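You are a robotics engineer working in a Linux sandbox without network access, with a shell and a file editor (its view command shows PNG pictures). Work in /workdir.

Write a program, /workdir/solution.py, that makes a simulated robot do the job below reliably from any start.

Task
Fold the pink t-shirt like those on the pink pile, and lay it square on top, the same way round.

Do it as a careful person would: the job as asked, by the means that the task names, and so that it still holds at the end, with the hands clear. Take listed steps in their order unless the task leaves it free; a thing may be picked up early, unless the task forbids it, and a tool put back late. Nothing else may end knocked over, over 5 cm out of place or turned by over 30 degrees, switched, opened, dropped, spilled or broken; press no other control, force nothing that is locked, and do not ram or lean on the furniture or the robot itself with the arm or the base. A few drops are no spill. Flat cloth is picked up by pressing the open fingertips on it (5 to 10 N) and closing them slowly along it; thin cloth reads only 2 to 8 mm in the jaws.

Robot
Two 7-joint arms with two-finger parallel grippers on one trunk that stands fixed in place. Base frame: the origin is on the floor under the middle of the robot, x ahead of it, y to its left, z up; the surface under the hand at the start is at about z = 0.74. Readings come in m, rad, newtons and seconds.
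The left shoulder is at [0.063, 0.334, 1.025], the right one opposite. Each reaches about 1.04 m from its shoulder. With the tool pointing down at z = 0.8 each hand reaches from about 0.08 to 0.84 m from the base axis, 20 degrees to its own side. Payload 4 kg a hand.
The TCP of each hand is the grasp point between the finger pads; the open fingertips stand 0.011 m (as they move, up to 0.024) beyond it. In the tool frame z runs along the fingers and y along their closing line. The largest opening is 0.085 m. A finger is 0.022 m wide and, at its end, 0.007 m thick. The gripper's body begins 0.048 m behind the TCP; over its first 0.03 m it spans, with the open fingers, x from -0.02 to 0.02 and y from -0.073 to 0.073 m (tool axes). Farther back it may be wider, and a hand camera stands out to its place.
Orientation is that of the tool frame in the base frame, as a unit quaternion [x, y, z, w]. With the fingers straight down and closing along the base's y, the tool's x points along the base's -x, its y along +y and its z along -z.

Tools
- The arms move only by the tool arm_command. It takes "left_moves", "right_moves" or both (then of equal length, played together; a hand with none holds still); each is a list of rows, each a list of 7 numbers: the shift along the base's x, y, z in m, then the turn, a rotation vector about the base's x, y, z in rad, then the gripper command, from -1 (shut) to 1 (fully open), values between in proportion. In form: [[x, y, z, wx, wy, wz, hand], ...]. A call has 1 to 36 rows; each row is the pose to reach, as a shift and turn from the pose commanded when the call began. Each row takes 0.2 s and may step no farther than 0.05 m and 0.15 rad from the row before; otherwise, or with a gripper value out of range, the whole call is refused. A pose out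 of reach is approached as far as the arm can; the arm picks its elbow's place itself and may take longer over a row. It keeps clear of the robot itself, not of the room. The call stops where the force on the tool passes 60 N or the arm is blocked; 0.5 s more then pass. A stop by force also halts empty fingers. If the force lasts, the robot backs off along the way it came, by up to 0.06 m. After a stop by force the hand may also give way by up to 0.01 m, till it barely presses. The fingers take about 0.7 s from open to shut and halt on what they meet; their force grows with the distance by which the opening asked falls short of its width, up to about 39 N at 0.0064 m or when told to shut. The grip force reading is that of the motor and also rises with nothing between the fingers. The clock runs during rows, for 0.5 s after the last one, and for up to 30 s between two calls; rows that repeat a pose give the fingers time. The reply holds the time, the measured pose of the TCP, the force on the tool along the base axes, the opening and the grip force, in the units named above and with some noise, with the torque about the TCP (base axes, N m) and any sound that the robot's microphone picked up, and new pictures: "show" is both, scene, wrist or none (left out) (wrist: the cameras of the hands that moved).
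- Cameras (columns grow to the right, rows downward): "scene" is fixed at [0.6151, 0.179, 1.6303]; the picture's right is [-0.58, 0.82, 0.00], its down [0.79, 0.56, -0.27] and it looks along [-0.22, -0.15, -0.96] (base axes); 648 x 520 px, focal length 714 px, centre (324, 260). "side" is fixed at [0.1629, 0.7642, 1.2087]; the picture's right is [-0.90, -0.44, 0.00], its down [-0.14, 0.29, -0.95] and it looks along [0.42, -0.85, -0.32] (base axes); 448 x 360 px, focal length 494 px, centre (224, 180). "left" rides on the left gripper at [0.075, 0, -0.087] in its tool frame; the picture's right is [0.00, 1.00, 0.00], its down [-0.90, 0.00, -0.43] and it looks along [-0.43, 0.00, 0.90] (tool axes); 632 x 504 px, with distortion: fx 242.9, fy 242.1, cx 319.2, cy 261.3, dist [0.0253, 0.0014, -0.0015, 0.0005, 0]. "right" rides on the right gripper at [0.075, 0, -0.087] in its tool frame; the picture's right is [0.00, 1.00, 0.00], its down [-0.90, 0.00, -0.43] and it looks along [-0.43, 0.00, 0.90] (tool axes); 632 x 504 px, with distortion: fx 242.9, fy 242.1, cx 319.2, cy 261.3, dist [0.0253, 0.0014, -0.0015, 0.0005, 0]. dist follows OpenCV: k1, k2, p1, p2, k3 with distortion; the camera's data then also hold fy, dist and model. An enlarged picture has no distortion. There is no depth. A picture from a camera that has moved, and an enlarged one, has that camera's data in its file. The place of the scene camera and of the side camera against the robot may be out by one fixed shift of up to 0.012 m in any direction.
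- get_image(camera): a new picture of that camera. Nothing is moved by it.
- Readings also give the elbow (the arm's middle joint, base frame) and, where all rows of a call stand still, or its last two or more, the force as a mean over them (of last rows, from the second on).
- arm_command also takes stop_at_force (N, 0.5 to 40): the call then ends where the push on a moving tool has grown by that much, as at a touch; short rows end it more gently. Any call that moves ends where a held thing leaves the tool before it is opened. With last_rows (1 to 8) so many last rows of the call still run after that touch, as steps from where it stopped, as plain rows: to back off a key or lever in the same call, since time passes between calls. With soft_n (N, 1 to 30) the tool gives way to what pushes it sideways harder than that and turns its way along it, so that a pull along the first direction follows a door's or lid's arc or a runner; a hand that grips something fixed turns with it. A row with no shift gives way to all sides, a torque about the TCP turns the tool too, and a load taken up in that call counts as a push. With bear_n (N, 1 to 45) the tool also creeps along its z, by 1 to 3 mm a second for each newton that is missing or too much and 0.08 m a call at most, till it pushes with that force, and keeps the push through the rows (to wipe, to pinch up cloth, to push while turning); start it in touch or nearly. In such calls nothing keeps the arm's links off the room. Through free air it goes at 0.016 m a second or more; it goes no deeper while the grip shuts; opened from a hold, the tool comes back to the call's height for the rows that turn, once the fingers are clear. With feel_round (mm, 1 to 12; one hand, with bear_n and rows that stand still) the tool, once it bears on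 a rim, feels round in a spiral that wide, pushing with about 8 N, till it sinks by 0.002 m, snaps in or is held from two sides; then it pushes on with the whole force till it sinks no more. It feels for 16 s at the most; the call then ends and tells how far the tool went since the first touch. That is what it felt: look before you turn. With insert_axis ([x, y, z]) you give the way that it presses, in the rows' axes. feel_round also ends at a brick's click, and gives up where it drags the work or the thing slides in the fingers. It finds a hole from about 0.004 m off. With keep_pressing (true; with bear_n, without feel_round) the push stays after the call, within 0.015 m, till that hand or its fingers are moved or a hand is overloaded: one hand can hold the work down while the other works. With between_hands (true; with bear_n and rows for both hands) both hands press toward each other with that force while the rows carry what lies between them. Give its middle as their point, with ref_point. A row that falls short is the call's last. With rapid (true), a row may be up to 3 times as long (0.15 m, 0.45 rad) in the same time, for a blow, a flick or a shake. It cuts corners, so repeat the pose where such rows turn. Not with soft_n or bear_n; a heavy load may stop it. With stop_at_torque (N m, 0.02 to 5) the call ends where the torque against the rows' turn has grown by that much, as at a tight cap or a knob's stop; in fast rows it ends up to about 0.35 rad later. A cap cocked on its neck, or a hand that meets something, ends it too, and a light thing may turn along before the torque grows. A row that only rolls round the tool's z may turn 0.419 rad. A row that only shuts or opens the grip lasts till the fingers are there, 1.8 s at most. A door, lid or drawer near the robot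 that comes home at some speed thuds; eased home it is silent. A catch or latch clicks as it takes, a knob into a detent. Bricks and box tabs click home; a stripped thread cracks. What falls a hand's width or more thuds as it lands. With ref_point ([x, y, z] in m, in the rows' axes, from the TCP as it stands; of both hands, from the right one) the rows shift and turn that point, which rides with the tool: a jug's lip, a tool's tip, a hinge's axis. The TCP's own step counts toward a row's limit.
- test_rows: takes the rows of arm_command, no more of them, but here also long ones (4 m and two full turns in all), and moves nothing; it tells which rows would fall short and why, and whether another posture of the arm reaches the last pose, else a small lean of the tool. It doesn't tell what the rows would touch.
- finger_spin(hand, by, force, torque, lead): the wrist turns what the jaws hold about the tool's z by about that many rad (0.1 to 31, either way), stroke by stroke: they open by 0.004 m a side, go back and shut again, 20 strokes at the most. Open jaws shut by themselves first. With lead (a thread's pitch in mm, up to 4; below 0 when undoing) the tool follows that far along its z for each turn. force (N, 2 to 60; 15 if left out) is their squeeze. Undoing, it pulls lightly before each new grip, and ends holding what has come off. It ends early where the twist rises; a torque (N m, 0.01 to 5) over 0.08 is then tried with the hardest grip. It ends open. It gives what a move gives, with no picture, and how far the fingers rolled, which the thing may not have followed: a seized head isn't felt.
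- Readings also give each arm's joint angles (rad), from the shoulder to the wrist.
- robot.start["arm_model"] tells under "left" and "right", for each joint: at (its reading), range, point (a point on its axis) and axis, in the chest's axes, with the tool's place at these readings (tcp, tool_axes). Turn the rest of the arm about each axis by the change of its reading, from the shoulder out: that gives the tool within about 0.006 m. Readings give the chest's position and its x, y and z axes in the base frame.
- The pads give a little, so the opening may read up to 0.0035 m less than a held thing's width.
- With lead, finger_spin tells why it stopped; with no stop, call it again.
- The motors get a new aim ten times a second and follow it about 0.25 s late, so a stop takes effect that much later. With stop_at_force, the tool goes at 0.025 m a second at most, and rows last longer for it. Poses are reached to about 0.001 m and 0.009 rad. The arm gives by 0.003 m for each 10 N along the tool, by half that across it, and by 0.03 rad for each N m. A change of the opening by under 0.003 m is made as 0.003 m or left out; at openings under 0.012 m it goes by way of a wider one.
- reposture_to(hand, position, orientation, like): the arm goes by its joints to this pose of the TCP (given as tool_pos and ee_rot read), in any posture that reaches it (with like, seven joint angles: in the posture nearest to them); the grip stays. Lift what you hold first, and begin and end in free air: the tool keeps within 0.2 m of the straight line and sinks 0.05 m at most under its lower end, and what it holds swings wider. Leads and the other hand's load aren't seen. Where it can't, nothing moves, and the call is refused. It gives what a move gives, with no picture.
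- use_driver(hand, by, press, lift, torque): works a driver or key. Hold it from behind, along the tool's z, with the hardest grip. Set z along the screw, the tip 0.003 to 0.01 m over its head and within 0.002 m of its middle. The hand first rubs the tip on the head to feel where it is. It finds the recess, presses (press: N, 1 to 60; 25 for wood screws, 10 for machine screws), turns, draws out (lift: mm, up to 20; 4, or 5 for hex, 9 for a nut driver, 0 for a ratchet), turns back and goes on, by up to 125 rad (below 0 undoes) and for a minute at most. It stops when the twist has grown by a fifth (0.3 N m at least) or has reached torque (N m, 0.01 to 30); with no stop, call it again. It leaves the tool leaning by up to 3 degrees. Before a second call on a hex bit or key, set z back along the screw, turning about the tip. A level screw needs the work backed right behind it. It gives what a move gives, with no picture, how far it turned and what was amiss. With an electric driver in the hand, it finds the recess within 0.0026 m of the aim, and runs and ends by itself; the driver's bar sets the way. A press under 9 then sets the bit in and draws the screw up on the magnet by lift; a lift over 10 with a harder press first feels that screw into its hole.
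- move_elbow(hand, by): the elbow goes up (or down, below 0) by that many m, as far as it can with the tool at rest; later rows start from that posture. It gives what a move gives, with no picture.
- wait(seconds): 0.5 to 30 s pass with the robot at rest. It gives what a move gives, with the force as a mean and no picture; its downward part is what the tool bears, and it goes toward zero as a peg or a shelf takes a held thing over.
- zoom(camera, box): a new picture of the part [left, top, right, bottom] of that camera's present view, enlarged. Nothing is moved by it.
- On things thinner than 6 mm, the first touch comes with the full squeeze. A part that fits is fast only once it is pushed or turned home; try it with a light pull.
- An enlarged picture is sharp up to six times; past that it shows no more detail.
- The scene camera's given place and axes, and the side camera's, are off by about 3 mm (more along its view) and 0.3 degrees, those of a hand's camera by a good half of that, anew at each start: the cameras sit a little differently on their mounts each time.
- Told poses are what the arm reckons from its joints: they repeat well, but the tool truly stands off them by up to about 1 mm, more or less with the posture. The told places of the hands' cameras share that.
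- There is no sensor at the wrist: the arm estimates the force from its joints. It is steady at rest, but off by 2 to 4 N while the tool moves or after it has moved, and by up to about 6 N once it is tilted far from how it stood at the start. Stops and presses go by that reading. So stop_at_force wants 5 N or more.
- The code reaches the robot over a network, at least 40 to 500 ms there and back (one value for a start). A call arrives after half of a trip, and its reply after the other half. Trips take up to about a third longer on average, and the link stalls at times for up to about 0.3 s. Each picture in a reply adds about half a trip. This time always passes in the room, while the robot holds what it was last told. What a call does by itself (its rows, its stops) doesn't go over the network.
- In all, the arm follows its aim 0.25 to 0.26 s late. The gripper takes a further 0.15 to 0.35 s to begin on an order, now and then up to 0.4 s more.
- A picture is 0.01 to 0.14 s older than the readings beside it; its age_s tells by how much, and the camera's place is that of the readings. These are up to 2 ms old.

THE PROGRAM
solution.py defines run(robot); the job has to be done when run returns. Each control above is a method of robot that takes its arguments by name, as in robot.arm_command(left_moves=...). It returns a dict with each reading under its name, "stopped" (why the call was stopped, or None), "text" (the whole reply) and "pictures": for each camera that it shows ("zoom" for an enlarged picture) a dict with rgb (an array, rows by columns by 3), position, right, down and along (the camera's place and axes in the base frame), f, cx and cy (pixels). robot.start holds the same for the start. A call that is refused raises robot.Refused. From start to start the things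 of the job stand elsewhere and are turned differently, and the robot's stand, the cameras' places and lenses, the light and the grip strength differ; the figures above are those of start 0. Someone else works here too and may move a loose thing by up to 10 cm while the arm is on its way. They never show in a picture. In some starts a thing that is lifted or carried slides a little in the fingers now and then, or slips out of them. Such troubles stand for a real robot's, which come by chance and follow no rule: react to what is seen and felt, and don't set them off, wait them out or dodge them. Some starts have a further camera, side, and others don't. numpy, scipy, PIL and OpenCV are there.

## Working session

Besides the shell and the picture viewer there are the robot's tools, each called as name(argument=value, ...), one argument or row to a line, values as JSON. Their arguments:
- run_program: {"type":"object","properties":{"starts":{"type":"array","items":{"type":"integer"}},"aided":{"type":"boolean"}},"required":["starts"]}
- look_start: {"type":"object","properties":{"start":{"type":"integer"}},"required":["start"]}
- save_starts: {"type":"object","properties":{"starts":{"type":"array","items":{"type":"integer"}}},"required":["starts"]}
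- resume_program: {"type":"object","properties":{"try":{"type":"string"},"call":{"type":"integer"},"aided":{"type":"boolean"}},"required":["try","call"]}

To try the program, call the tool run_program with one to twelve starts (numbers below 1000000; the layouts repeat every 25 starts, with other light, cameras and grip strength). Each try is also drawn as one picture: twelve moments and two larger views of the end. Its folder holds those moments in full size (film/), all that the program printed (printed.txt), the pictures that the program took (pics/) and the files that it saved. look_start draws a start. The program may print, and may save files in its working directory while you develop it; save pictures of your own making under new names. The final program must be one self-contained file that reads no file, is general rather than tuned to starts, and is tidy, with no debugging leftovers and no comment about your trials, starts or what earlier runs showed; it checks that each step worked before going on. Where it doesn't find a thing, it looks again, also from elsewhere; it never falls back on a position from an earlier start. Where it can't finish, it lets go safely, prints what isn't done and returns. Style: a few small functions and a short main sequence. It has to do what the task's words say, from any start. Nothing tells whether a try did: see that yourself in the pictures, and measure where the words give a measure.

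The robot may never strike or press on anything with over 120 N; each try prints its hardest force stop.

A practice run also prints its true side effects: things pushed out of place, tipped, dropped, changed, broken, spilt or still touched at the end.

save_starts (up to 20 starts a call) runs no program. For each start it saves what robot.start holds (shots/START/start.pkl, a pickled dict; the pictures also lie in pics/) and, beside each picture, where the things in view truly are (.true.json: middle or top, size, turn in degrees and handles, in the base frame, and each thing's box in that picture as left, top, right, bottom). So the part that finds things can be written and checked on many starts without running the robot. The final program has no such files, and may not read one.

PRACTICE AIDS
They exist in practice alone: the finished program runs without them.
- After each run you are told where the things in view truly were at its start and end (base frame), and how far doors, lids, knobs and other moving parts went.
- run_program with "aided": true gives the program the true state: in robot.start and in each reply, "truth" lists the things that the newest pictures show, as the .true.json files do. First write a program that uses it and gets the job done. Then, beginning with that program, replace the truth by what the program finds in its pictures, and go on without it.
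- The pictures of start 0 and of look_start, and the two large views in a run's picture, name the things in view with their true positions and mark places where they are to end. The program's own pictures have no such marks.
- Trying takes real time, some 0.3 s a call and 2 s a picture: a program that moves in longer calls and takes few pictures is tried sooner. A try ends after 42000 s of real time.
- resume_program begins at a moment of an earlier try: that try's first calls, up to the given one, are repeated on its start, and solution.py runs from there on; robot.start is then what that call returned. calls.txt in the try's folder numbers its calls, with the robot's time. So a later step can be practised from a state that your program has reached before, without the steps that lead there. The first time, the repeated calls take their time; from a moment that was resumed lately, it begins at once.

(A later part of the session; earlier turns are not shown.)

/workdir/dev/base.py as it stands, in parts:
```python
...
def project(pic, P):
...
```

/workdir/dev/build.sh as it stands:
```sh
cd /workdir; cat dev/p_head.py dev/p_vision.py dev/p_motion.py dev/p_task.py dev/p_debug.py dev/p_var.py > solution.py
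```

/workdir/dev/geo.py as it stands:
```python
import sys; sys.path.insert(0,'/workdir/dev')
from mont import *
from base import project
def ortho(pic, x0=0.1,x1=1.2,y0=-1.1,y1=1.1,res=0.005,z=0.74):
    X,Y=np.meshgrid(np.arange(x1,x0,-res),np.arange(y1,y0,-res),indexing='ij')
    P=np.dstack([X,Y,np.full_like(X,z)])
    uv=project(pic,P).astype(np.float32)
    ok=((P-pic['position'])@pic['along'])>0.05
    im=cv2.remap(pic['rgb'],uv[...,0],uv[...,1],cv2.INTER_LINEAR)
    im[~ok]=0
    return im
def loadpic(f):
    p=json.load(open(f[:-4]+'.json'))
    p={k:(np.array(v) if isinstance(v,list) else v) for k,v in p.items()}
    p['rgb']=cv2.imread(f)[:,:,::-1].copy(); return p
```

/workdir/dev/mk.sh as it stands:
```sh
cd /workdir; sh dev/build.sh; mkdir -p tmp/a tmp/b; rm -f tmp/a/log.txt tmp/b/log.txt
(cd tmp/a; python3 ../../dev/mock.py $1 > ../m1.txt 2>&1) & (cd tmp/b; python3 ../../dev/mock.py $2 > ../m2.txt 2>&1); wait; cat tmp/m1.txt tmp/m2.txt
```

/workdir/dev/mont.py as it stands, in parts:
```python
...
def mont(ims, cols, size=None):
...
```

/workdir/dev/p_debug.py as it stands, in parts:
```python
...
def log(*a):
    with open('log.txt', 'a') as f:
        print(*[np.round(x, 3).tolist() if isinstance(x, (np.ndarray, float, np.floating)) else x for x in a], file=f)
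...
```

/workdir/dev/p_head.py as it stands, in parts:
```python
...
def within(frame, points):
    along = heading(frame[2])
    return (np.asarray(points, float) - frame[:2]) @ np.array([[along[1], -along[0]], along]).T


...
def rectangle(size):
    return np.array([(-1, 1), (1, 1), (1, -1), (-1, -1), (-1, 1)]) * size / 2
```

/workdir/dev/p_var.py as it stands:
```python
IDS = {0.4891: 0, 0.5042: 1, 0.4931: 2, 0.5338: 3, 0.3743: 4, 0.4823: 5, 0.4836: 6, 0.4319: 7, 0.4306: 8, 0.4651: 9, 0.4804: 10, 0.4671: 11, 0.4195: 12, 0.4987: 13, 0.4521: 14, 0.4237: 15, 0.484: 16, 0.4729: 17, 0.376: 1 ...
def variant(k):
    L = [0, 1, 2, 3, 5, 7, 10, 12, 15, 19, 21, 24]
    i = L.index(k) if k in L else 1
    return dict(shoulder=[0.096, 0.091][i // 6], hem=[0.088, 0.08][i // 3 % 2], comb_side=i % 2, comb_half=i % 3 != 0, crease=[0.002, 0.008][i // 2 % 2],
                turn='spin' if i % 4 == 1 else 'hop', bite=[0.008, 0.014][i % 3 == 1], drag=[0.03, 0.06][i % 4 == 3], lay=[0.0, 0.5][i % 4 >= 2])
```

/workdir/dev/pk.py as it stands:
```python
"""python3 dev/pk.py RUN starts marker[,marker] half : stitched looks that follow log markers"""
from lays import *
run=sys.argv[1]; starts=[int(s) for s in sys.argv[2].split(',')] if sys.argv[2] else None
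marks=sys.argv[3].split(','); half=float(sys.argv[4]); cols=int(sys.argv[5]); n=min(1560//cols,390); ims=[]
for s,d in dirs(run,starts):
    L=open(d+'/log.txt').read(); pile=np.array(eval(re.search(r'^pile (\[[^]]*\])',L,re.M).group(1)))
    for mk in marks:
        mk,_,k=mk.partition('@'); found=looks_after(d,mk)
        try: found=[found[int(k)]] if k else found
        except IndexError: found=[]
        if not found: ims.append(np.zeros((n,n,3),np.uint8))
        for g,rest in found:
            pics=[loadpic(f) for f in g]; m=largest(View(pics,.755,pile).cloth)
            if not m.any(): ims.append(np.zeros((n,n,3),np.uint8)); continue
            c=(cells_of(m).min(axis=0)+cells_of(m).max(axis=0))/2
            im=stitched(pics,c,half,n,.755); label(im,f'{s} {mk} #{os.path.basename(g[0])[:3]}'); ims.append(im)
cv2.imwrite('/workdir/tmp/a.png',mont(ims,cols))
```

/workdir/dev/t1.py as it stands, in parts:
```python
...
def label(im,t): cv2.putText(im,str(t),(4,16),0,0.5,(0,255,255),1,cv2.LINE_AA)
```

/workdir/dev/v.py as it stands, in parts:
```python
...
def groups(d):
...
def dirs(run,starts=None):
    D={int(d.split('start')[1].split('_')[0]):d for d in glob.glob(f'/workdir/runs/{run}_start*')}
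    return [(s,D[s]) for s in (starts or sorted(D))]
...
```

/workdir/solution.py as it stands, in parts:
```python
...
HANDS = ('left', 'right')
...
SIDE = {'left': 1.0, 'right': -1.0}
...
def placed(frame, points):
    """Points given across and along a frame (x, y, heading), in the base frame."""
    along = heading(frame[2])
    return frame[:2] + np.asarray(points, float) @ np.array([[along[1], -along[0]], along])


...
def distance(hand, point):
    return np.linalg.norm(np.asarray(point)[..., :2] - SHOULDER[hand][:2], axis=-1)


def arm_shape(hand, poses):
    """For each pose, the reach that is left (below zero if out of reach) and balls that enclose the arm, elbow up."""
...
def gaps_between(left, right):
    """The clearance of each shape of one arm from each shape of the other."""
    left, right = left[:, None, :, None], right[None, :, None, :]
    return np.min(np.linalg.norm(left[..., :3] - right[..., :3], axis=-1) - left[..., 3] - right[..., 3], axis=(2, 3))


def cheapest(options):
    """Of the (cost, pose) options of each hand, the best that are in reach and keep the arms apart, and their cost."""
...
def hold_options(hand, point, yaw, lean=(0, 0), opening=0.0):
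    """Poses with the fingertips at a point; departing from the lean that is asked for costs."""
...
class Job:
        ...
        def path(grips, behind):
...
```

```bash
cd /workdir && cat > dev/t10.py <<'EOF'
import sys; sys.path.insert(0,'/workdir'); sys.path.insert(0,'/workdir/dev')
from solution import *
import json,glob
for n in range(25):
    T=[t for f in glob.glob(f'/workdir/shots/{n}/pics/*.true.json') for t in json.load(open(f))['things'] if 'yaw' in t]
    if not T: print(n,'?'); continue
    p=T[0]; pile=np.array([*p['centre'][:2],np.radians(p['yaw']+90)])
    out=[]
    for by in (0,.1,.2,.3):
        f=np.array([*placed(pile,(-by,0)),pile[2]]); r=[]
        for along,z in ((0.14,1.02),(-0.1,.81)):
            poses,c=cheapest({h:hold_options(h,[*placed(f,(-.074*SIDE[h],along)),z],f[2]+SIDE[h]*np.pi/2) for h in HANDS})
            sh={h:arm_shape(h,poses[h]) for h in HANDS}
            r.append(f"{c:4.1f} {gaps_between(sh['left'][1],sh['right'][1])[0,0]:6.3f}")
        out.append(' '.join(r))
    print(f'{n:2d}',np.round(pile,2),round(float(distance('left',placed(pile,(-.08,.15)))),2),' | '.join(out))
EOF
python3 dev/t10.py
```

```text
 0 [ 0.54 -0.29 -0.09] 0.84  0.5  0.119  0.0  0.044 |  0.4  0.104  0.0  0.044 |  0.4  0.095  0.0  0.044 |  0.4  0.070  0.0  0.044
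 1 [ 0.43 -0.41  0.37] 0.78  0.4  0.107  0.2  0.073 |  0.2  0.077  0.0  0.039 |  0.0  0.044  0.0  0.044 |  0.0  0.044  0.1  0.044
 2 [ 0.61 -0.38  0.37] 0.89  0.9  0.117  0.3  0.097 |  0.6  0.114  0.1  0.063 |  0.4  0.098  0.0  0.044 |  0.2  0.059  0.0  0.044
 3 [ 0.44 -0.47 -0.02] 0.9  0.6  0.127  0.2  0.092 |  0.4  0.119  0.0  0.044 |  0.3  0.099  0.0  0.044 |  0.2  0.068  0.0  0.044
 4 [ 0.62 -0.76  0.17] 1.21 34.5  0.077 22.4  0.139 | 16.3  0.099  3.3  0.139 |  1.5  0.129  0.6  0.129 |  1.0  0.128  0.4  0.108
 5 [ 0.65 -0.25 -0.21] 0.93  1.0  0.127  0.1  0.056 |  1.0  0.126  0.0  0.044 |  1.0  0.117  0.0  0.044 |  1.1  0.117  0.0  0.044
 6 [ 0.53 -0.4  -0.26] 0.94  0.7  0.128  0.2  0.070 |  0.6  0.118  0.0  0.044 |  0.6  0.112  0.0  0.044 |  0.6  0.107  0.0  0.044
 7 [ 0.45 -0.21 -0.28] 0.75  0.3  0.093  0.0  0.044 |  0.2  0.083  0.0  0.044 |  0.2  0.057  0.0  0.044 |  0.2  0.059  0.0  0.044
 8 [ 0.64 -0.35 -0.12] 0.96  1.2  0.129  0.2  0.088 |  1.0  0.127  0.1  0.058 |  0.9  0.118  0.0  0.044 |  0.9  0.116  0.0  0.044
 9 [ 0.5  -0.33  0.16] 0.8  0.4  0.121  0.0  0.044 |  0.3  0.100  0.0  0.044 |  0.1  0.059  0.0  0.044 |  0.0  0.044  0.0  0.044
10 [ 0.45 -0.21  0.24] 0.67  0.2  0.073  0.0  0.044 |  0.0  0.044  0.0  0.044 |  0.0  0.044  0.0  0.044 |  0.0  0.044  0.0  0.044
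11 [ 0.5  -0.19 -0.21] 0.77  0.4  0.102  0.0  0.044 |  0.3  0.090  0.0  0.044 |  0.3  0.064  0.0  0.044 |  0.5  0.099  0.0  0.044
12 [ 0.54 -0.2  -0.49] 0.84  0.5  0.100  0.0  0.044 |  0.5  0.095  0.0  0.044 |  0.7  0.102  0.0  0.044 |  0.9  0.121  0.0  0.044
13 [ 0.53 -0.26 -0.16] 0.83  0.5  0.123  0.0  0.044 |  0.4  0.101  0.0  0.044 |  0.5  0.100  0.0  0.044 |  0.5  0.099  0.0  0.044
14 [ 0.58 -0.22 -0.3 ] 0.86  0.5  0.108  0.0  0.044 |  0.6  0.108  0.0  0.044 |  0.7  0.124  0.0  0.044 |  0.8  0.114  0.0  0.044
15 [ 0.57 -0.34 -0.52] 0.96  0.8  0.123  0.1  0.054 |  0.9  0.123  0.0  0.044 |  1.0  0.123  0.0  0.044 |  1.2  0.124  0.0  0.044
16 [ 0.53 -0.36  0.37] 0.81  0.4  0.118  0.2  0.077 |  0.3  0.102  0.0  0.041 |  0.1  0.061  0.0  0.044 |  0.0  0.044  0.0  0.044
17 [ 0.5  -0.29  0.42] 0.73  0.3  0.102  0.0  0.037 |  0.1  0.062  0.0  0.044 |  0.0  0.044  0.0  0.044 |  0.0  0.044  0.0  0.044
18 ?
19 [ 0.52 -0.16  0.16] 0.71  0.2  0.088  0.0  0.044 |  0.2  0.060  0.0  0.044 |  0.1  0.054  0.0  0.044 |  0.2  0.085  0.0  0.044
20 [ 0.59 -0.23  0.37] 0.77  0.6  0.105  0.0  0.042 |  0.4  0.069  0.0  0.044 |  0.2  0.053  0.0  0.044 |  0.2  0.057  0.0  0.044
21 [ 0.4  -0.8   0.16] 1.13 19.4  0.126 15.4  0.060 |  1.2  0.140  1.0  0.043 |  0.7  0.133  0.5  0.038 |  0.5  0.127  0.2  0.041
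22 [ 0.6  -0.42  0.56] 0.87  0.8  0.117  0.4  0.098 |  0.5  0.101  0.2  0.072 |  0.2  0.077  0.0  0.034 |  0.0  0.043  0.0  0.044
23 [ 0.58 -0.28 -0.07] 0.86  0.7  0.126  0.0  0.044 |  0.5  0.112  0.0  0.044 |  0.6  0.105  0.0  0.044 |  0.6  0.124  0.0  0.044
24 [ 0.56 -0.34  0.  ] 0.87  0.7  0.124  0.1  0.061 |  0.5  0.115  0.0  0.044 |  0.5  0.105  0.0  0.044 |  0.4  0.071  0.0  0.044
```

```bash
cd /workdir && sed -i 's/L = \[0, 1, 2, 3, 5, 7, 10, 12, 15, 19, 21, 24\]/L = [0, 1, 2, 3, 5, 7, 10, 12, 21, 19, 15, 24]/' dev/p_var.py && sh dev/mk.sh "21" "19" | grep -v q7
```

```text
== start 21
   !! stage 0 t 6.8 slack -0.035 gap 0.127 [ 0.35 -0.28  1.14] [ 0.42 -0.62  1.08]
   !! stage 1 t 43.6 slack -0.011 gap 0.129 [0.33 0.09 1.16] [ 0.33 -0.29  1.17]
   !! stage 5 t 93.2 slack -0.007 gap 0.031 [ 0.25 -0.04  0.83] [ 0.25 -0.17  0.82]
   pushed 0.17
   !! stage 7 t 139.8 slack -0.013 gap 0.023 [0.41 0.07 0.82] [0.54 0.1  0.82]
   !! stage 8 t 162.6 slack -0.031 gap 0.186 [0.42 0.62 1.08] [ 0.37 -0.63  1.07]
   !! stage 8 t 165.4 slack -0.013 gap 0.488 [0.42 0.62 1.08] [ 0.35 -0.48  0.87]
   pushed -0.17014509430943459
The t-shirt lies folded on the pile.
   pile err [-0.02 -0.18] clock 185 stage 8 pics 33 cpu 15
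== start 19
   !! stage 0 t 16.2 slack -0.01 gap 0.289 [0.52 0.67 0.87] [0.49 0.15 1.14]
   !! stage 4 t 82.8 slack 0.026 gap 0.009 [0.64 0.53 0.83] [0.34 0.45 0.83]
The t-shirt lies folded on the pile.
   pile err [0.1  0.47] clock 163 stage 8 pics 29 cpu 14
```

run_program(
  starts=[0,1,2,3,5,7,10,12,21,19,15,24],
  aided=true,
)

```text
start 0: the program ran to its end; ended at 225 s after 117 calls; force stops 0; side effects: none; picture: runs/011_start0/film.png
truly, at the start (base frame, m): pink t-shirt middle [0.614, 0.156, 0.766], its own corners (two of the hem, then the upper outer ends) [[0.564, 0.162, 0.742], [0.624, 0.145, 0.767], [0.502, 0.214, 0.742], [0.61, 0.068, 0.741]], the middle of its top edge [0.661, 0.273, 0.743], 20% lying open; folded pink t-shirt middle [0.54, -0.286, 0.771], turned -95.0 degrees
truly, at the end (base frame, m): pink t-shirt middle [0.516, -0.291, 0.795], its own corners (two of the hem, then the upper outer ends) [[0.621, -0.246, 0.787], [0.579, -0.403, 0.742], [0.564, -0.292, 0.796], [0.562, -0.319, 0.803]], the middle of its top edge [0.638, -0.29, 0.783], 29% lying open
The t-shirt lies folded on the pile.

start 1: the program ran to its end; ended at 259 s after 134 calls; force stops 0; side effects: none; picture: runs/011_start1/film.png
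truly, at the start (base frame, m): pink t-shirt middle [0.459, -0.018, 0.766], its own corners (two of the hem, then the upper outer ends) [[0.419, 0.011, 0.742], [0.463, -0.033, 0.767], [0.389, 0.087, 0.742], [0.413, -0.093, 0.741]], the middle of its top edge [0.556, 0.062, 0.743], 20% lying open; folded pink t-shirt middle [0.43, -0.408, 0.771], turned -69.0 degrees; folded pink t-shirt middle [0.439, -0.397, 0.75], turned -72.0 degrees
truly, at the end (base frame, m): pink t-shirt middle [0.407, -0.419, 0.794], its own corners (two of the hem, then the upper outer ends) [[0.434, -0.324, 0.783], [0.473, -0.52, 0.748], [0.498, -0.415, 0.782], [0.46, -0.415, 0.79]], the middle of its top edge [0.533, -0.367, 0.783], 32% lying open; folded pink t-shirt middle [0.43, -0.408, 0.771], turned -69.0 degrees; folded pink t-shirt middle [0.439, -0.397, 0.75], turned -72.0 degrees
The t-shirt lies folded on the pile.

start 2: the program ran to its end; ended at 224 s after 113 calls; force stops 0; side effects: none; picture: runs/011_start2/film.png
truly, at the start (base frame, m): pink t-shirt middle [0.589, 0.007, 0.766], its own corners (two of the hem, then the upper outer ends) [[0.542, 0.022, 0.742], [0.597, -0.005, 0.767], [0.489, 0.083, 0.742], [0.571, -0.079, 0.741]], the middle of its top edge [0.655, 0.115, 0.743], 20% lying open; folded pink t-shirt middle [0.613, -0.384, 0.771], turned -69.0 degrees; folded pink t-shirt middle [0.621, -0.372, 0.75], turned -72.0 degrees
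truly, at the end (base frame, m): pink t-shirt middle [0.595, -0.395, 0.795], its own corners (two of the hem, then the upper outer ends) [[0.664, -0.304, 0.783], [0.714, -0.457, 0.759], [0.669, -0.416, 0.789], [0.651, -0.388, 0.794]], the middle of its top edge [0.7, -0.349, 0.783], 29% lying open
The t-shirt lies folded on the pile.

start 3: the program ran to its end; ended at 225 s after 118 calls; force stops 0; side effects: none; picture: runs/011_start3/film.png
truly, at the start (base frame, m): pink t-shirt middle [0.362, -0.131, 0.766], its own corners (two of the hem, then the upper outer ends) [[0.314, -0.12, 0.742], [0.372, -0.143, 0.767], [0.256, -0.063, 0.742], [0.351, -0.218, 0.741]], the middle of its top edge [0.419, -0.019, 0.743], 20% lying open; folded pink t-shirt middle [0.437, -0.472, 0.771], turned -91.0 degrees; folded pink t-shirt middle [0.446, -0.469, 0.75], turned -94.0 degrees
truly, at the end (base frame, m): pink t-shirt middle [0.432, -0.478, 0.795], its own corners (two of the hem, then the upper outer ends) [[0.562, -0.388, 0.788], [0.513, -0.54, 0.79], [0.477, -0.475, 0.794], [0.49, -0.492, 0.793]], the middle of its top edge [0.554, -0.488, 0.782], 29% lying open; folded pink t-shirt middle [0.435, -0.471, 0.771], turned -91.0 degrees; folded pink t-shirt middle [0.444, -0.469, 0.75], turned -93.0 degrees
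The t-shirt lies folded on the pile.

start 5: the program ran to its end; ended at 221 s after 113 calls; force stops 0; side effects: none; picture: runs/011_start5/film.png
truly, at the start (base frame, m): pink t-shirt middle [0.615, -0.017, 0.766], its own corners (two of the hem, then the upper outer ends) [[0.572, 0.008, 0.742], [0.62, -0.031, 0.767], [0.535, 0.081, 0.742], [0.577, -0.096, 0.741]], the middle of its top edge [0.704, 0.072, 0.743], 20% lying open; folded pink t-shirt middle [0.653, -0.251, 0.771], turned -102.0 degrees; folded pink t-shirt middle [0.663, -0.254, 0.75], turned -105.0 degrees
truly, at the end (base frame, m): pink t-shirt middle [0.63, -0.238, 0.794], its own corners (two of the hem, then the upper outer ends) [[0.724, -0.226, 0.785], [0.685, -0.348, 0.789], [0.693, -0.265, 0.784], [0.661, -0.281, 0.799]], the middle of its top edge [0.766, -0.25, 0.783], 30% lying open
The t-shirt lies folded on the pile.

start 7: the program ran to its end; ended at 272 s after 131 calls; force stops 0; side effects: none; picture: runs/011_start7/film.png
truly, at the start (base frame, m): pink t-shirt middle [0.409, 0.217, 0.766], its own corners (two of the hem, then the upper outer ends) [[0.364, 0.24, 0.742], [0.415, 0.203, 0.767], [0.323, 0.309, 0.742], [0.376, 0.135, 0.741]], the middle of its top edge [0.492, 0.311, 0.743], 20% lying open; folded pink t-shirt middle [0.453, -0.207, 0.771], turned -106.0 degrees; folded pink t-shirt middle [0.463, -0.207, 0.75], turned -108.0 degrees
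truly, at the end (base frame, m): pink t-shirt middle [0.42, -0.224, 0.795], its own corners (two of the hem, then the upper outer ends) [[0.533, -0.17, 0.798], [0.456, -0.326, 0.748], [0.488, -0.271, 0.784], [0.434, -0.257, 0.796]], the middle of its top edge [0.539, -0.228, 0.782], 29% lying open
The t-shirt lies folded on the pile.

start 10: the program ran to its end; ended at 224 s after 117 calls; force stops 0; side effects: none; picture: runs/011_start10/film.png
truly, at the start (base frame, m): pink t-shirt middle [0.473, 0.129, 0.766], its own corners (two of the hem, then the upper outer ends) [[0.432, 0.158, 0.742], [0.477, 0.114, 0.767], [0.402, 0.233, 0.742], [0.428, 0.053, 0.741]], the middle of its top edge [0.569, 0.21, 0.743], 20% lying open; folded pink t-shirt middle [0.449, -0.21, 0.771], turned -76.0 degrees; folded pink t-shirt middle [0.459, -0.197, 0.75], turned -78.0 degrees
truly, at the end (base frame, m): pink t-shirt middle [0.442, -0.213, 0.796], its own corners (two of the hem, then the upper outer ends) [[0.533, -0.137, 0.79], [0.532, -0.296, 0.784], [0.496, -0.181, 0.784], [0.49, -0.236, 0.795]], the middle of its top edge [0.567, -0.173, 0.778], 28% lying open
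The t-shirt lies folded on the pile.

start 12: the program ran to its end; ended at 258 s after 114 calls; force stops 0; side effects: none; picture: runs/011_start12/film.png
truly, at the start (base frame, m): pink t-shirt middle [0.5, 0.079, 0.766], its own corners (two of the hem, then the upper outer ends) [[0.462, 0.11, 0.742], [0.503, 0.064, 0.767], [0.437, 0.188, 0.742], [0.45, 0.006, 0.741]], the middle of its top edge [0.602, 0.153, 0.743], 20% lying open; folded pink t-shirt middle [0.539, -0.204, 0.771], turned -118.0 degrees; folded pink t-shirt middle [0.549, -0.2, 0.75], turned -120.0 degrees
truly, at the end (base frame, m): pink t-shirt middle [0.523, -0.201, 0.797], its own corners (two of the hem, then the upper outer ends) [[0.644, -0.201, 0.786], [0.549, -0.321, 0.785], [0.597, -0.192, 0.796], [0.537, -0.266, 0.811]], the middle of its top edge [0.626, -0.268, 0.783], 27% lying open
The t-shirt lies folded on the pile.

start 21: the program ran to its end; ended at 320 s after 145 calls; force stops 0; side effects: none; picture: runs/011_start21/film.png
truly, at the start (base frame, m): pink t-shirt middle [0.435, -0.467, 0.766], its own corners (two of the hem, then the upper outer ends) [[0.39, -0.447, 0.742], [0.442, -0.481, 0.767], [0.345, -0.379, 0.742], [0.406, -0.55, 0.741]], the middle of its top edge [0.514, -0.369, 0.743], 20% lying open; folded pink t-shirt middle [0.4, -0.796, 0.771], turned -81.0 degrees; folded pink t-shirt middle [0.412, -0.784, 0.75], turned -84.0 degrees
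truly, at the end (base frame, m): pink t-shirt middle [0.381, -0.785, 0.796], its own corners (two of the hem, then the upper outer ends) [[0.49, -0.706, 0.793], [0.484, -0.863, 0.784], [0.42, -0.751, 0.796], [0.43, -0.837, 0.802]], the middle of its top edge [0.51, -0.786, 0.783], 28% lying open; thermometer box middle [0.37, 0.71, 0.749], turned 4.0 degrees; folded pink t-shirt middle [0.388, -0.776, 0.771], turned -83.0 degrees; folded pink t-shirt middle [0.401, -0.768, 0.75], turned -84.0 degrees; white mailer right inner wall middle [0.342, 0.846, 0.741], turned to 0.0 degrees (shut 90.0, open 0.0)
truly, parts that move: white mailer right inner wall turns from 90 (shut) to 0 (open) degrees: 0 at the start, 0 to 0 on the way, 0 at the end
The t-shirt lies folded on the pile.

start 19: the program ran to its end; ended at 216 s after 116 calls; force stops 0; side effects: none; picture: runs/011_start19/film.png
truly, at the start (base frame, m): pink t-shirt middle [0.519, 0.141, 0.766], its own corners (two of the hem, then the upper outer ends) [[0.484, 0.176, 0.742], [0.52, 0.126, 0.767], [0.466, 0.255, 0.742], [0.462, 0.073, 0.741]], the middle of its top edge [0.628, 0.204, 0.743], 20% lying open; folded pink t-shirt middle [0.521, -0.155, 0.771], turned -81.0 degrees; folded pink t-shirt middle [0.533, -0.143, 0.75], turned -84.0 degrees
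truly, at the end (base frame, m): pink t-shirt middle [0.513, -0.16, 0.8], its own corners (two of the hem, then the upper outer ends) [[0.581, -0.095, 0.783], [0.585, -0.199, 0.798], [0.574, -0.172, 0.786], [0.579, -0.191, 0.816]], the middle of its top edge [0.64, -0.145, 0.782], 27% lying open
The t-shirt lies folded on the pile.

start 15: the program ran to its end; ended at 227 s after 118 calls; force stops 0; side effects: none; picture: runs/011_start15/film.png
truly, at the start (base frame, m): pink t-shirt middle [0.526, 0.03, 0.766], its own corners (two of the hem, then the upper outer ends) [[0.489, 0.062, 0.742], [0.529, 0.015, 0.767], [0.465, 0.14, 0.742], [0.475, -0.042, 0.741]], the middle of its top edge [0.63, 0.101, 0.743], 20% lying open; folded pink t-shirt middle [0.57, -0.341, 0.771], turned -120.0 degrees; folded pink t-shirt middle [0.58, -0.338, 0.75], turned -122.0 degrees
truly, at the end (base frame, m): pink t-shirt middle [0.556, -0.332, 0.797], its own corners (two of the hem, then the upper outer ends) [[0.676, -0.331, 0.793], [0.569, -0.468, 0.78], [0.608, -0.368, 0.787], [0.583, -0.387, 0.799]], the middle of its top edge [0.672, -0.377, 0.783], 28% lying open
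The t-shirt lies folded on the pile.

start 24: the program ran to its end; ended at 265 s after 117 calls; force stops 0; side effects: none; picture: runs/011_start24/film.png
truly, at the start (base frame, m): pink t-shirt middle [0.613, 0.024, 0.766], its own corners (two of the hem, then the upper outer ends) [[0.579, 0.06, 0.742], [0.614, 0.009, 0.767], [0.564, 0.139, 0.742], [0.555, -0.042, 0.741]], the middle of its top edge [0.724, 0.084, 0.743], 20% lying open; folded pink t-shirt middle [0.556, -0.338, 0.771], turned -90.0 degrees; folded pink t-shirt middle [0.565, -0.335, 0.75], turned -93.0 degrees
truly, at the end (base frame, m): pink t-shirt middle [0.544, -0.342, 0.797], its own corners (two of the hem, then the upper outer ends) [[0.628, -0.271, 0.795], [0.611, -0.444, 0.76], [0.62, -0.379, 0.782], [0.593, -0.365, 0.797]], the middle of its top edge [0.672, -0.323, 0.783], 30% lying open
The t-shirt lies folded on the pile.
```

```bash
cd /workdir && cat > dev/end.py <<'EOF'
"""python3 dev/end.py RUN starts : picture over the pile at the check, with the pile's visible outline"""
from lays import *
run=sys.argv[1]; starts=[int(s) for s in sys.argv[2].split(',')] if len(sys.argv)>2 and sys.argv[2] else None
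ims=[]; half=.175; n=385
for s,d in dirs(run,starts):
    L=open(d+'/log.txt').read(); F=[f for g in groups(d) for f in g]
    for m in re.finditer('^check.*',L,re.M):
        k=len(re.findall(r"get_image \{'camera': '(?:left|right)'",L[:m.start()]))
        f=np.array(eval(re.findall(r'^pile (\[[^]]*\])',L[:m.start()],re.M)[-1]))
        p=min((loadpic(x) for x in F[k-2:k]),key=lambda p:np.linalg.norm(p['position'][:2]-f[:2]))
        g=(np.indices((n,n)).transpose(1,2,0)[...,::-1]-n/2)*(1,-1)*2*half/n
        P=np.dstack([placed(f,g),np.full((n,n),0.795)])-p['position']
        X,Y,Z=[P@np.array(p[k]) for k in ('right','down','along')]; X,Y=X/Z,Y/Z; r=1+p['dist'][0]*(X*X+Y*Y)
        im=cv2.remap(p['rgb'],(p['cx']+p['f']*X*r).astype(np.float32),(p['cy']+p['fy']*Y*r).astype(np.float32),cv2.INTER_CUBIC)[:,:,::-1].copy()
        cv2.polylines(im,[np.round(rectangle(np.array([.21,.238]))*n/2/half+n/2).astype(np.int32)],True,(0,255,0),1); label(im,f'{s}'); ims.append(im)
        t=re.findall(r'truth (\[\[.*?\]\]) (\[.*?\]) ([\d.]+) ([\d.]+) (\[\[.*\]\])',L[:m.start()])
        V=re.search(r'^variant \d+ (.*)',L,re.M)
        print(s,*(eval(V.group(1)).values() if V else ()),'|',m.group(0)[6:])
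        if t:
            t=t[-1]; own=np.array(eval(t[0])); 
            print('      top',t[3],'open',t[2],'hem',*[np.round([*within(f,c[:2]),c[2]],3).tolist() for c in own[:2]],'neck',np.round([*within(f,eval(t[1])[:2]),eval(t[1])[2]],3).tolist())
cv2.imwrite('/workdir/tmp/a.png',mont(ims,4))
EOF
python3 dev/end.py 011
```

```text
0 0.096 0.088 0 False 0.002 hop 0.008 0.03 0.0 | [-0.109, -0.139] [0.123, 0.116] [-0.002, -0.025] 0.052 0.003
      top 0.825 open 0.29 hem [-0.051, 0.072, 0.787] [0.11, 0.05, 0.742] neck [-0.01, 0.095, 0.783]
1 0.096 0.088 1 True 0.002 spin 0.014 0.03 0.0 | [-0.122, -0.148] [0.13, 0.126] [-0.005, -0.019] 0.057 0.003
      top 0.827 open 0.32 hem [-0.08, 0.029, 0.783] [0.118, 0.003, 0.748] neck [-0.007, 0.109, 0.783]
2 0.096 0.088 0 True 0.008 hop 0.008 0.03 0.5 | [-0.115, -0.14] [0.136, 0.113] [-0.005, -0.034] 0.053 0.004
      top 0.825 open 0.29 hem [-0.061, 0.074, 0.783] [0.1, 0.073, 0.759] neck [-0.007, 0.094, 0.783]
3 0.096 0.08 1 False 0.008 hop 0.008 0.06 0.5 | [-0.119, -0.134] [0.123, 0.126] [0.006, -0.012] 0.053 0.004
      top 0.819 open 0.29 hem [-0.087, 0.122, 0.788] [0.065, 0.073, 0.79] neck [0.013, 0.114, 0.782]
5 0.096 0.08 0 True 0.002 hop 0.014 0.03 0.0 | [-0.122, -0.147] [0.11, 0.125] [-0.024, -0.021] 0.053 0.003
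      top 0.82 open 0.3 hem [-0.037, 0.059, 0.785] [0.09, 0.05, 0.789] neck [-0.024, 0.105, 0.783]
7 0.096 0.08 1 True 0.002 spin 0.008 0.03 0.0 | [-0.106, -0.128] [0.129, 0.122] [-0.004, -0.022] 0.052 0.003
      top 0.819 open 0.29 hem [-0.069, 0.084, 0.798] [0.101, 0.047, 0.748] neck [-0.015, 0.104, 0.782]
10 0.091 0.088 0 False 0.008 hop 0.008 0.03 0.5 | [-0.109, -0.126] [0.115, 0.128] [-0.013, -0.008] 0.051 0.004
      top 0.825 open 0.28 hem [-0.053, 0.094, 0.79] [0.102, 0.058, 0.784] neck [-0.01, 0.119, 0.778]
12 0.091 0.088 1 True 0.008 hop 0.014 0.06 0.5 | [-0.102, -0.134] [0.117, 0.118] [0.009, -0.021] 0.048 0.004
      top 0.823 open 0.27 hem [-0.053, 0.087, 0.786] [0.098, 0.062, 0.785] neck [0.015, 0.104, 0.783]
15 0.091 0.08 0 True 0.008 hop 0.014 0.03 0.5 | [-0.117, -0.141] [0.125, 0.12] [-0.012, -0.024] 0.05 0.003
      top 0.826 open 0.28 hem [-0.062, 0.082, 0.793] [0.111, 0.06, 0.78] neck [-0.02, 0.102, 0.783]
19 0.091 0.08 1 False 0.002 spin 0.008 0.03 0.0 | [-0.105, -0.131] [0.112, 0.129] [-0.003, -0.011] 0.047 0.004
      top 0.83 open 0.27 hem [-0.05, 0.063, 0.783] [0.053, 0.054, 0.798] neck [0.007, 0.115, 0.782]
21 0.091 0.088 0 True 0.002 hop 0.008 0.03 0.0 | [-0.096, -0.13] [0.118, 0.123] [0.002, -0.011] 0.048 0.004
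      top 0.823 open 0.27 hem [-0.064, 0.103, 0.794] [0.093, 0.086, 0.785] neck [0.017, 0.116, 0.783]
24 0.091 0.08 1 True 0.008 hop 0.008 0.06 0.5 | [-0.11, -0.134] [0.126, 0.126] [-0.012, -0.016] 0.051 0.004
      top 0.828 open 0.3 hem [-0.071, 0.066, 0.795] [0.102, 0.049, 0.76] neck [-0.019, 0.11, 0.783]
```

View /workdir/tmp/a.png

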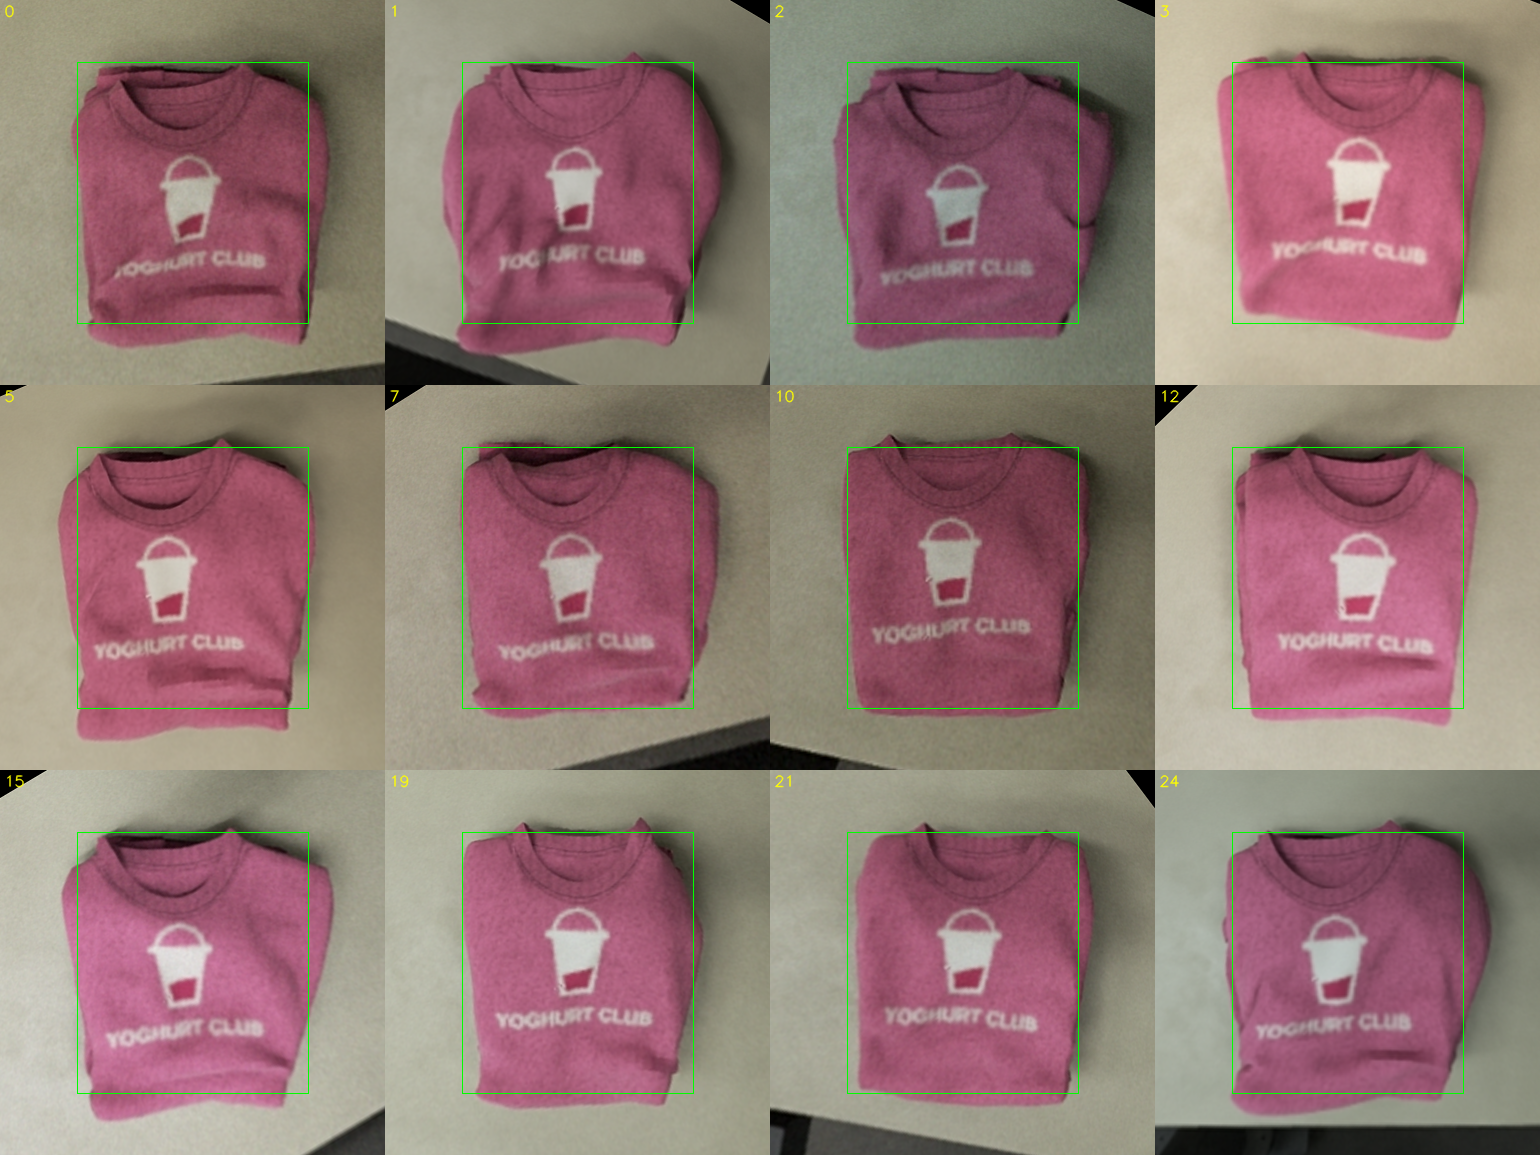

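```bash
cd /workdir && cat > dev/hang.py <<'EOF'
"""python3 dev/hang.py RUN camera [starts]: the fixed cameras' pictures taken while the packet hangs"""
from lays import *
from base import project
run,cam=sys.argv[1:3]; starts=[int(s) for s in sys.argv[3].split(',')] if len(sys.argv)>3 else None
ims=[]
for s,d in dirs(run,starts):
    L=open(d+'/log.txt').read(); f=np.array(eval(re.findall(r'^pile (\[[^]]*\])',L,re.M)[-1]))
    for x in sorted(glob.glob(d+f'/pics/*_{cam}.png'))[1:]:
        p=loadpic(x); c=np.array([*placed(f,(0,.13)),.91]); uv=project(p,c[None])[0]; r=int(.2*p['f']/np.linalg.norm(c-p['position']))
        im=cv2.getRectSubPix(p['rgb'],(2*r,2*r),tuple(map(float,uv)))[:,:,::-1]; im=cv2.resize(im,(385,385),interpolation=cv2.INTER_CUBIC); label(im,s); ims.append(im)
cv2.imwrite('/workdir/tmp/a.png',mont(ims,4))
EOF
python3 dev/hang.py 011 side; cp tmp/a.png tmp/b.png; python3 dev/pk.py 011 0,1,2,7,24,10,19,21 'fold @1,fold @2' 0.26 4
```

```text
(no output)
```

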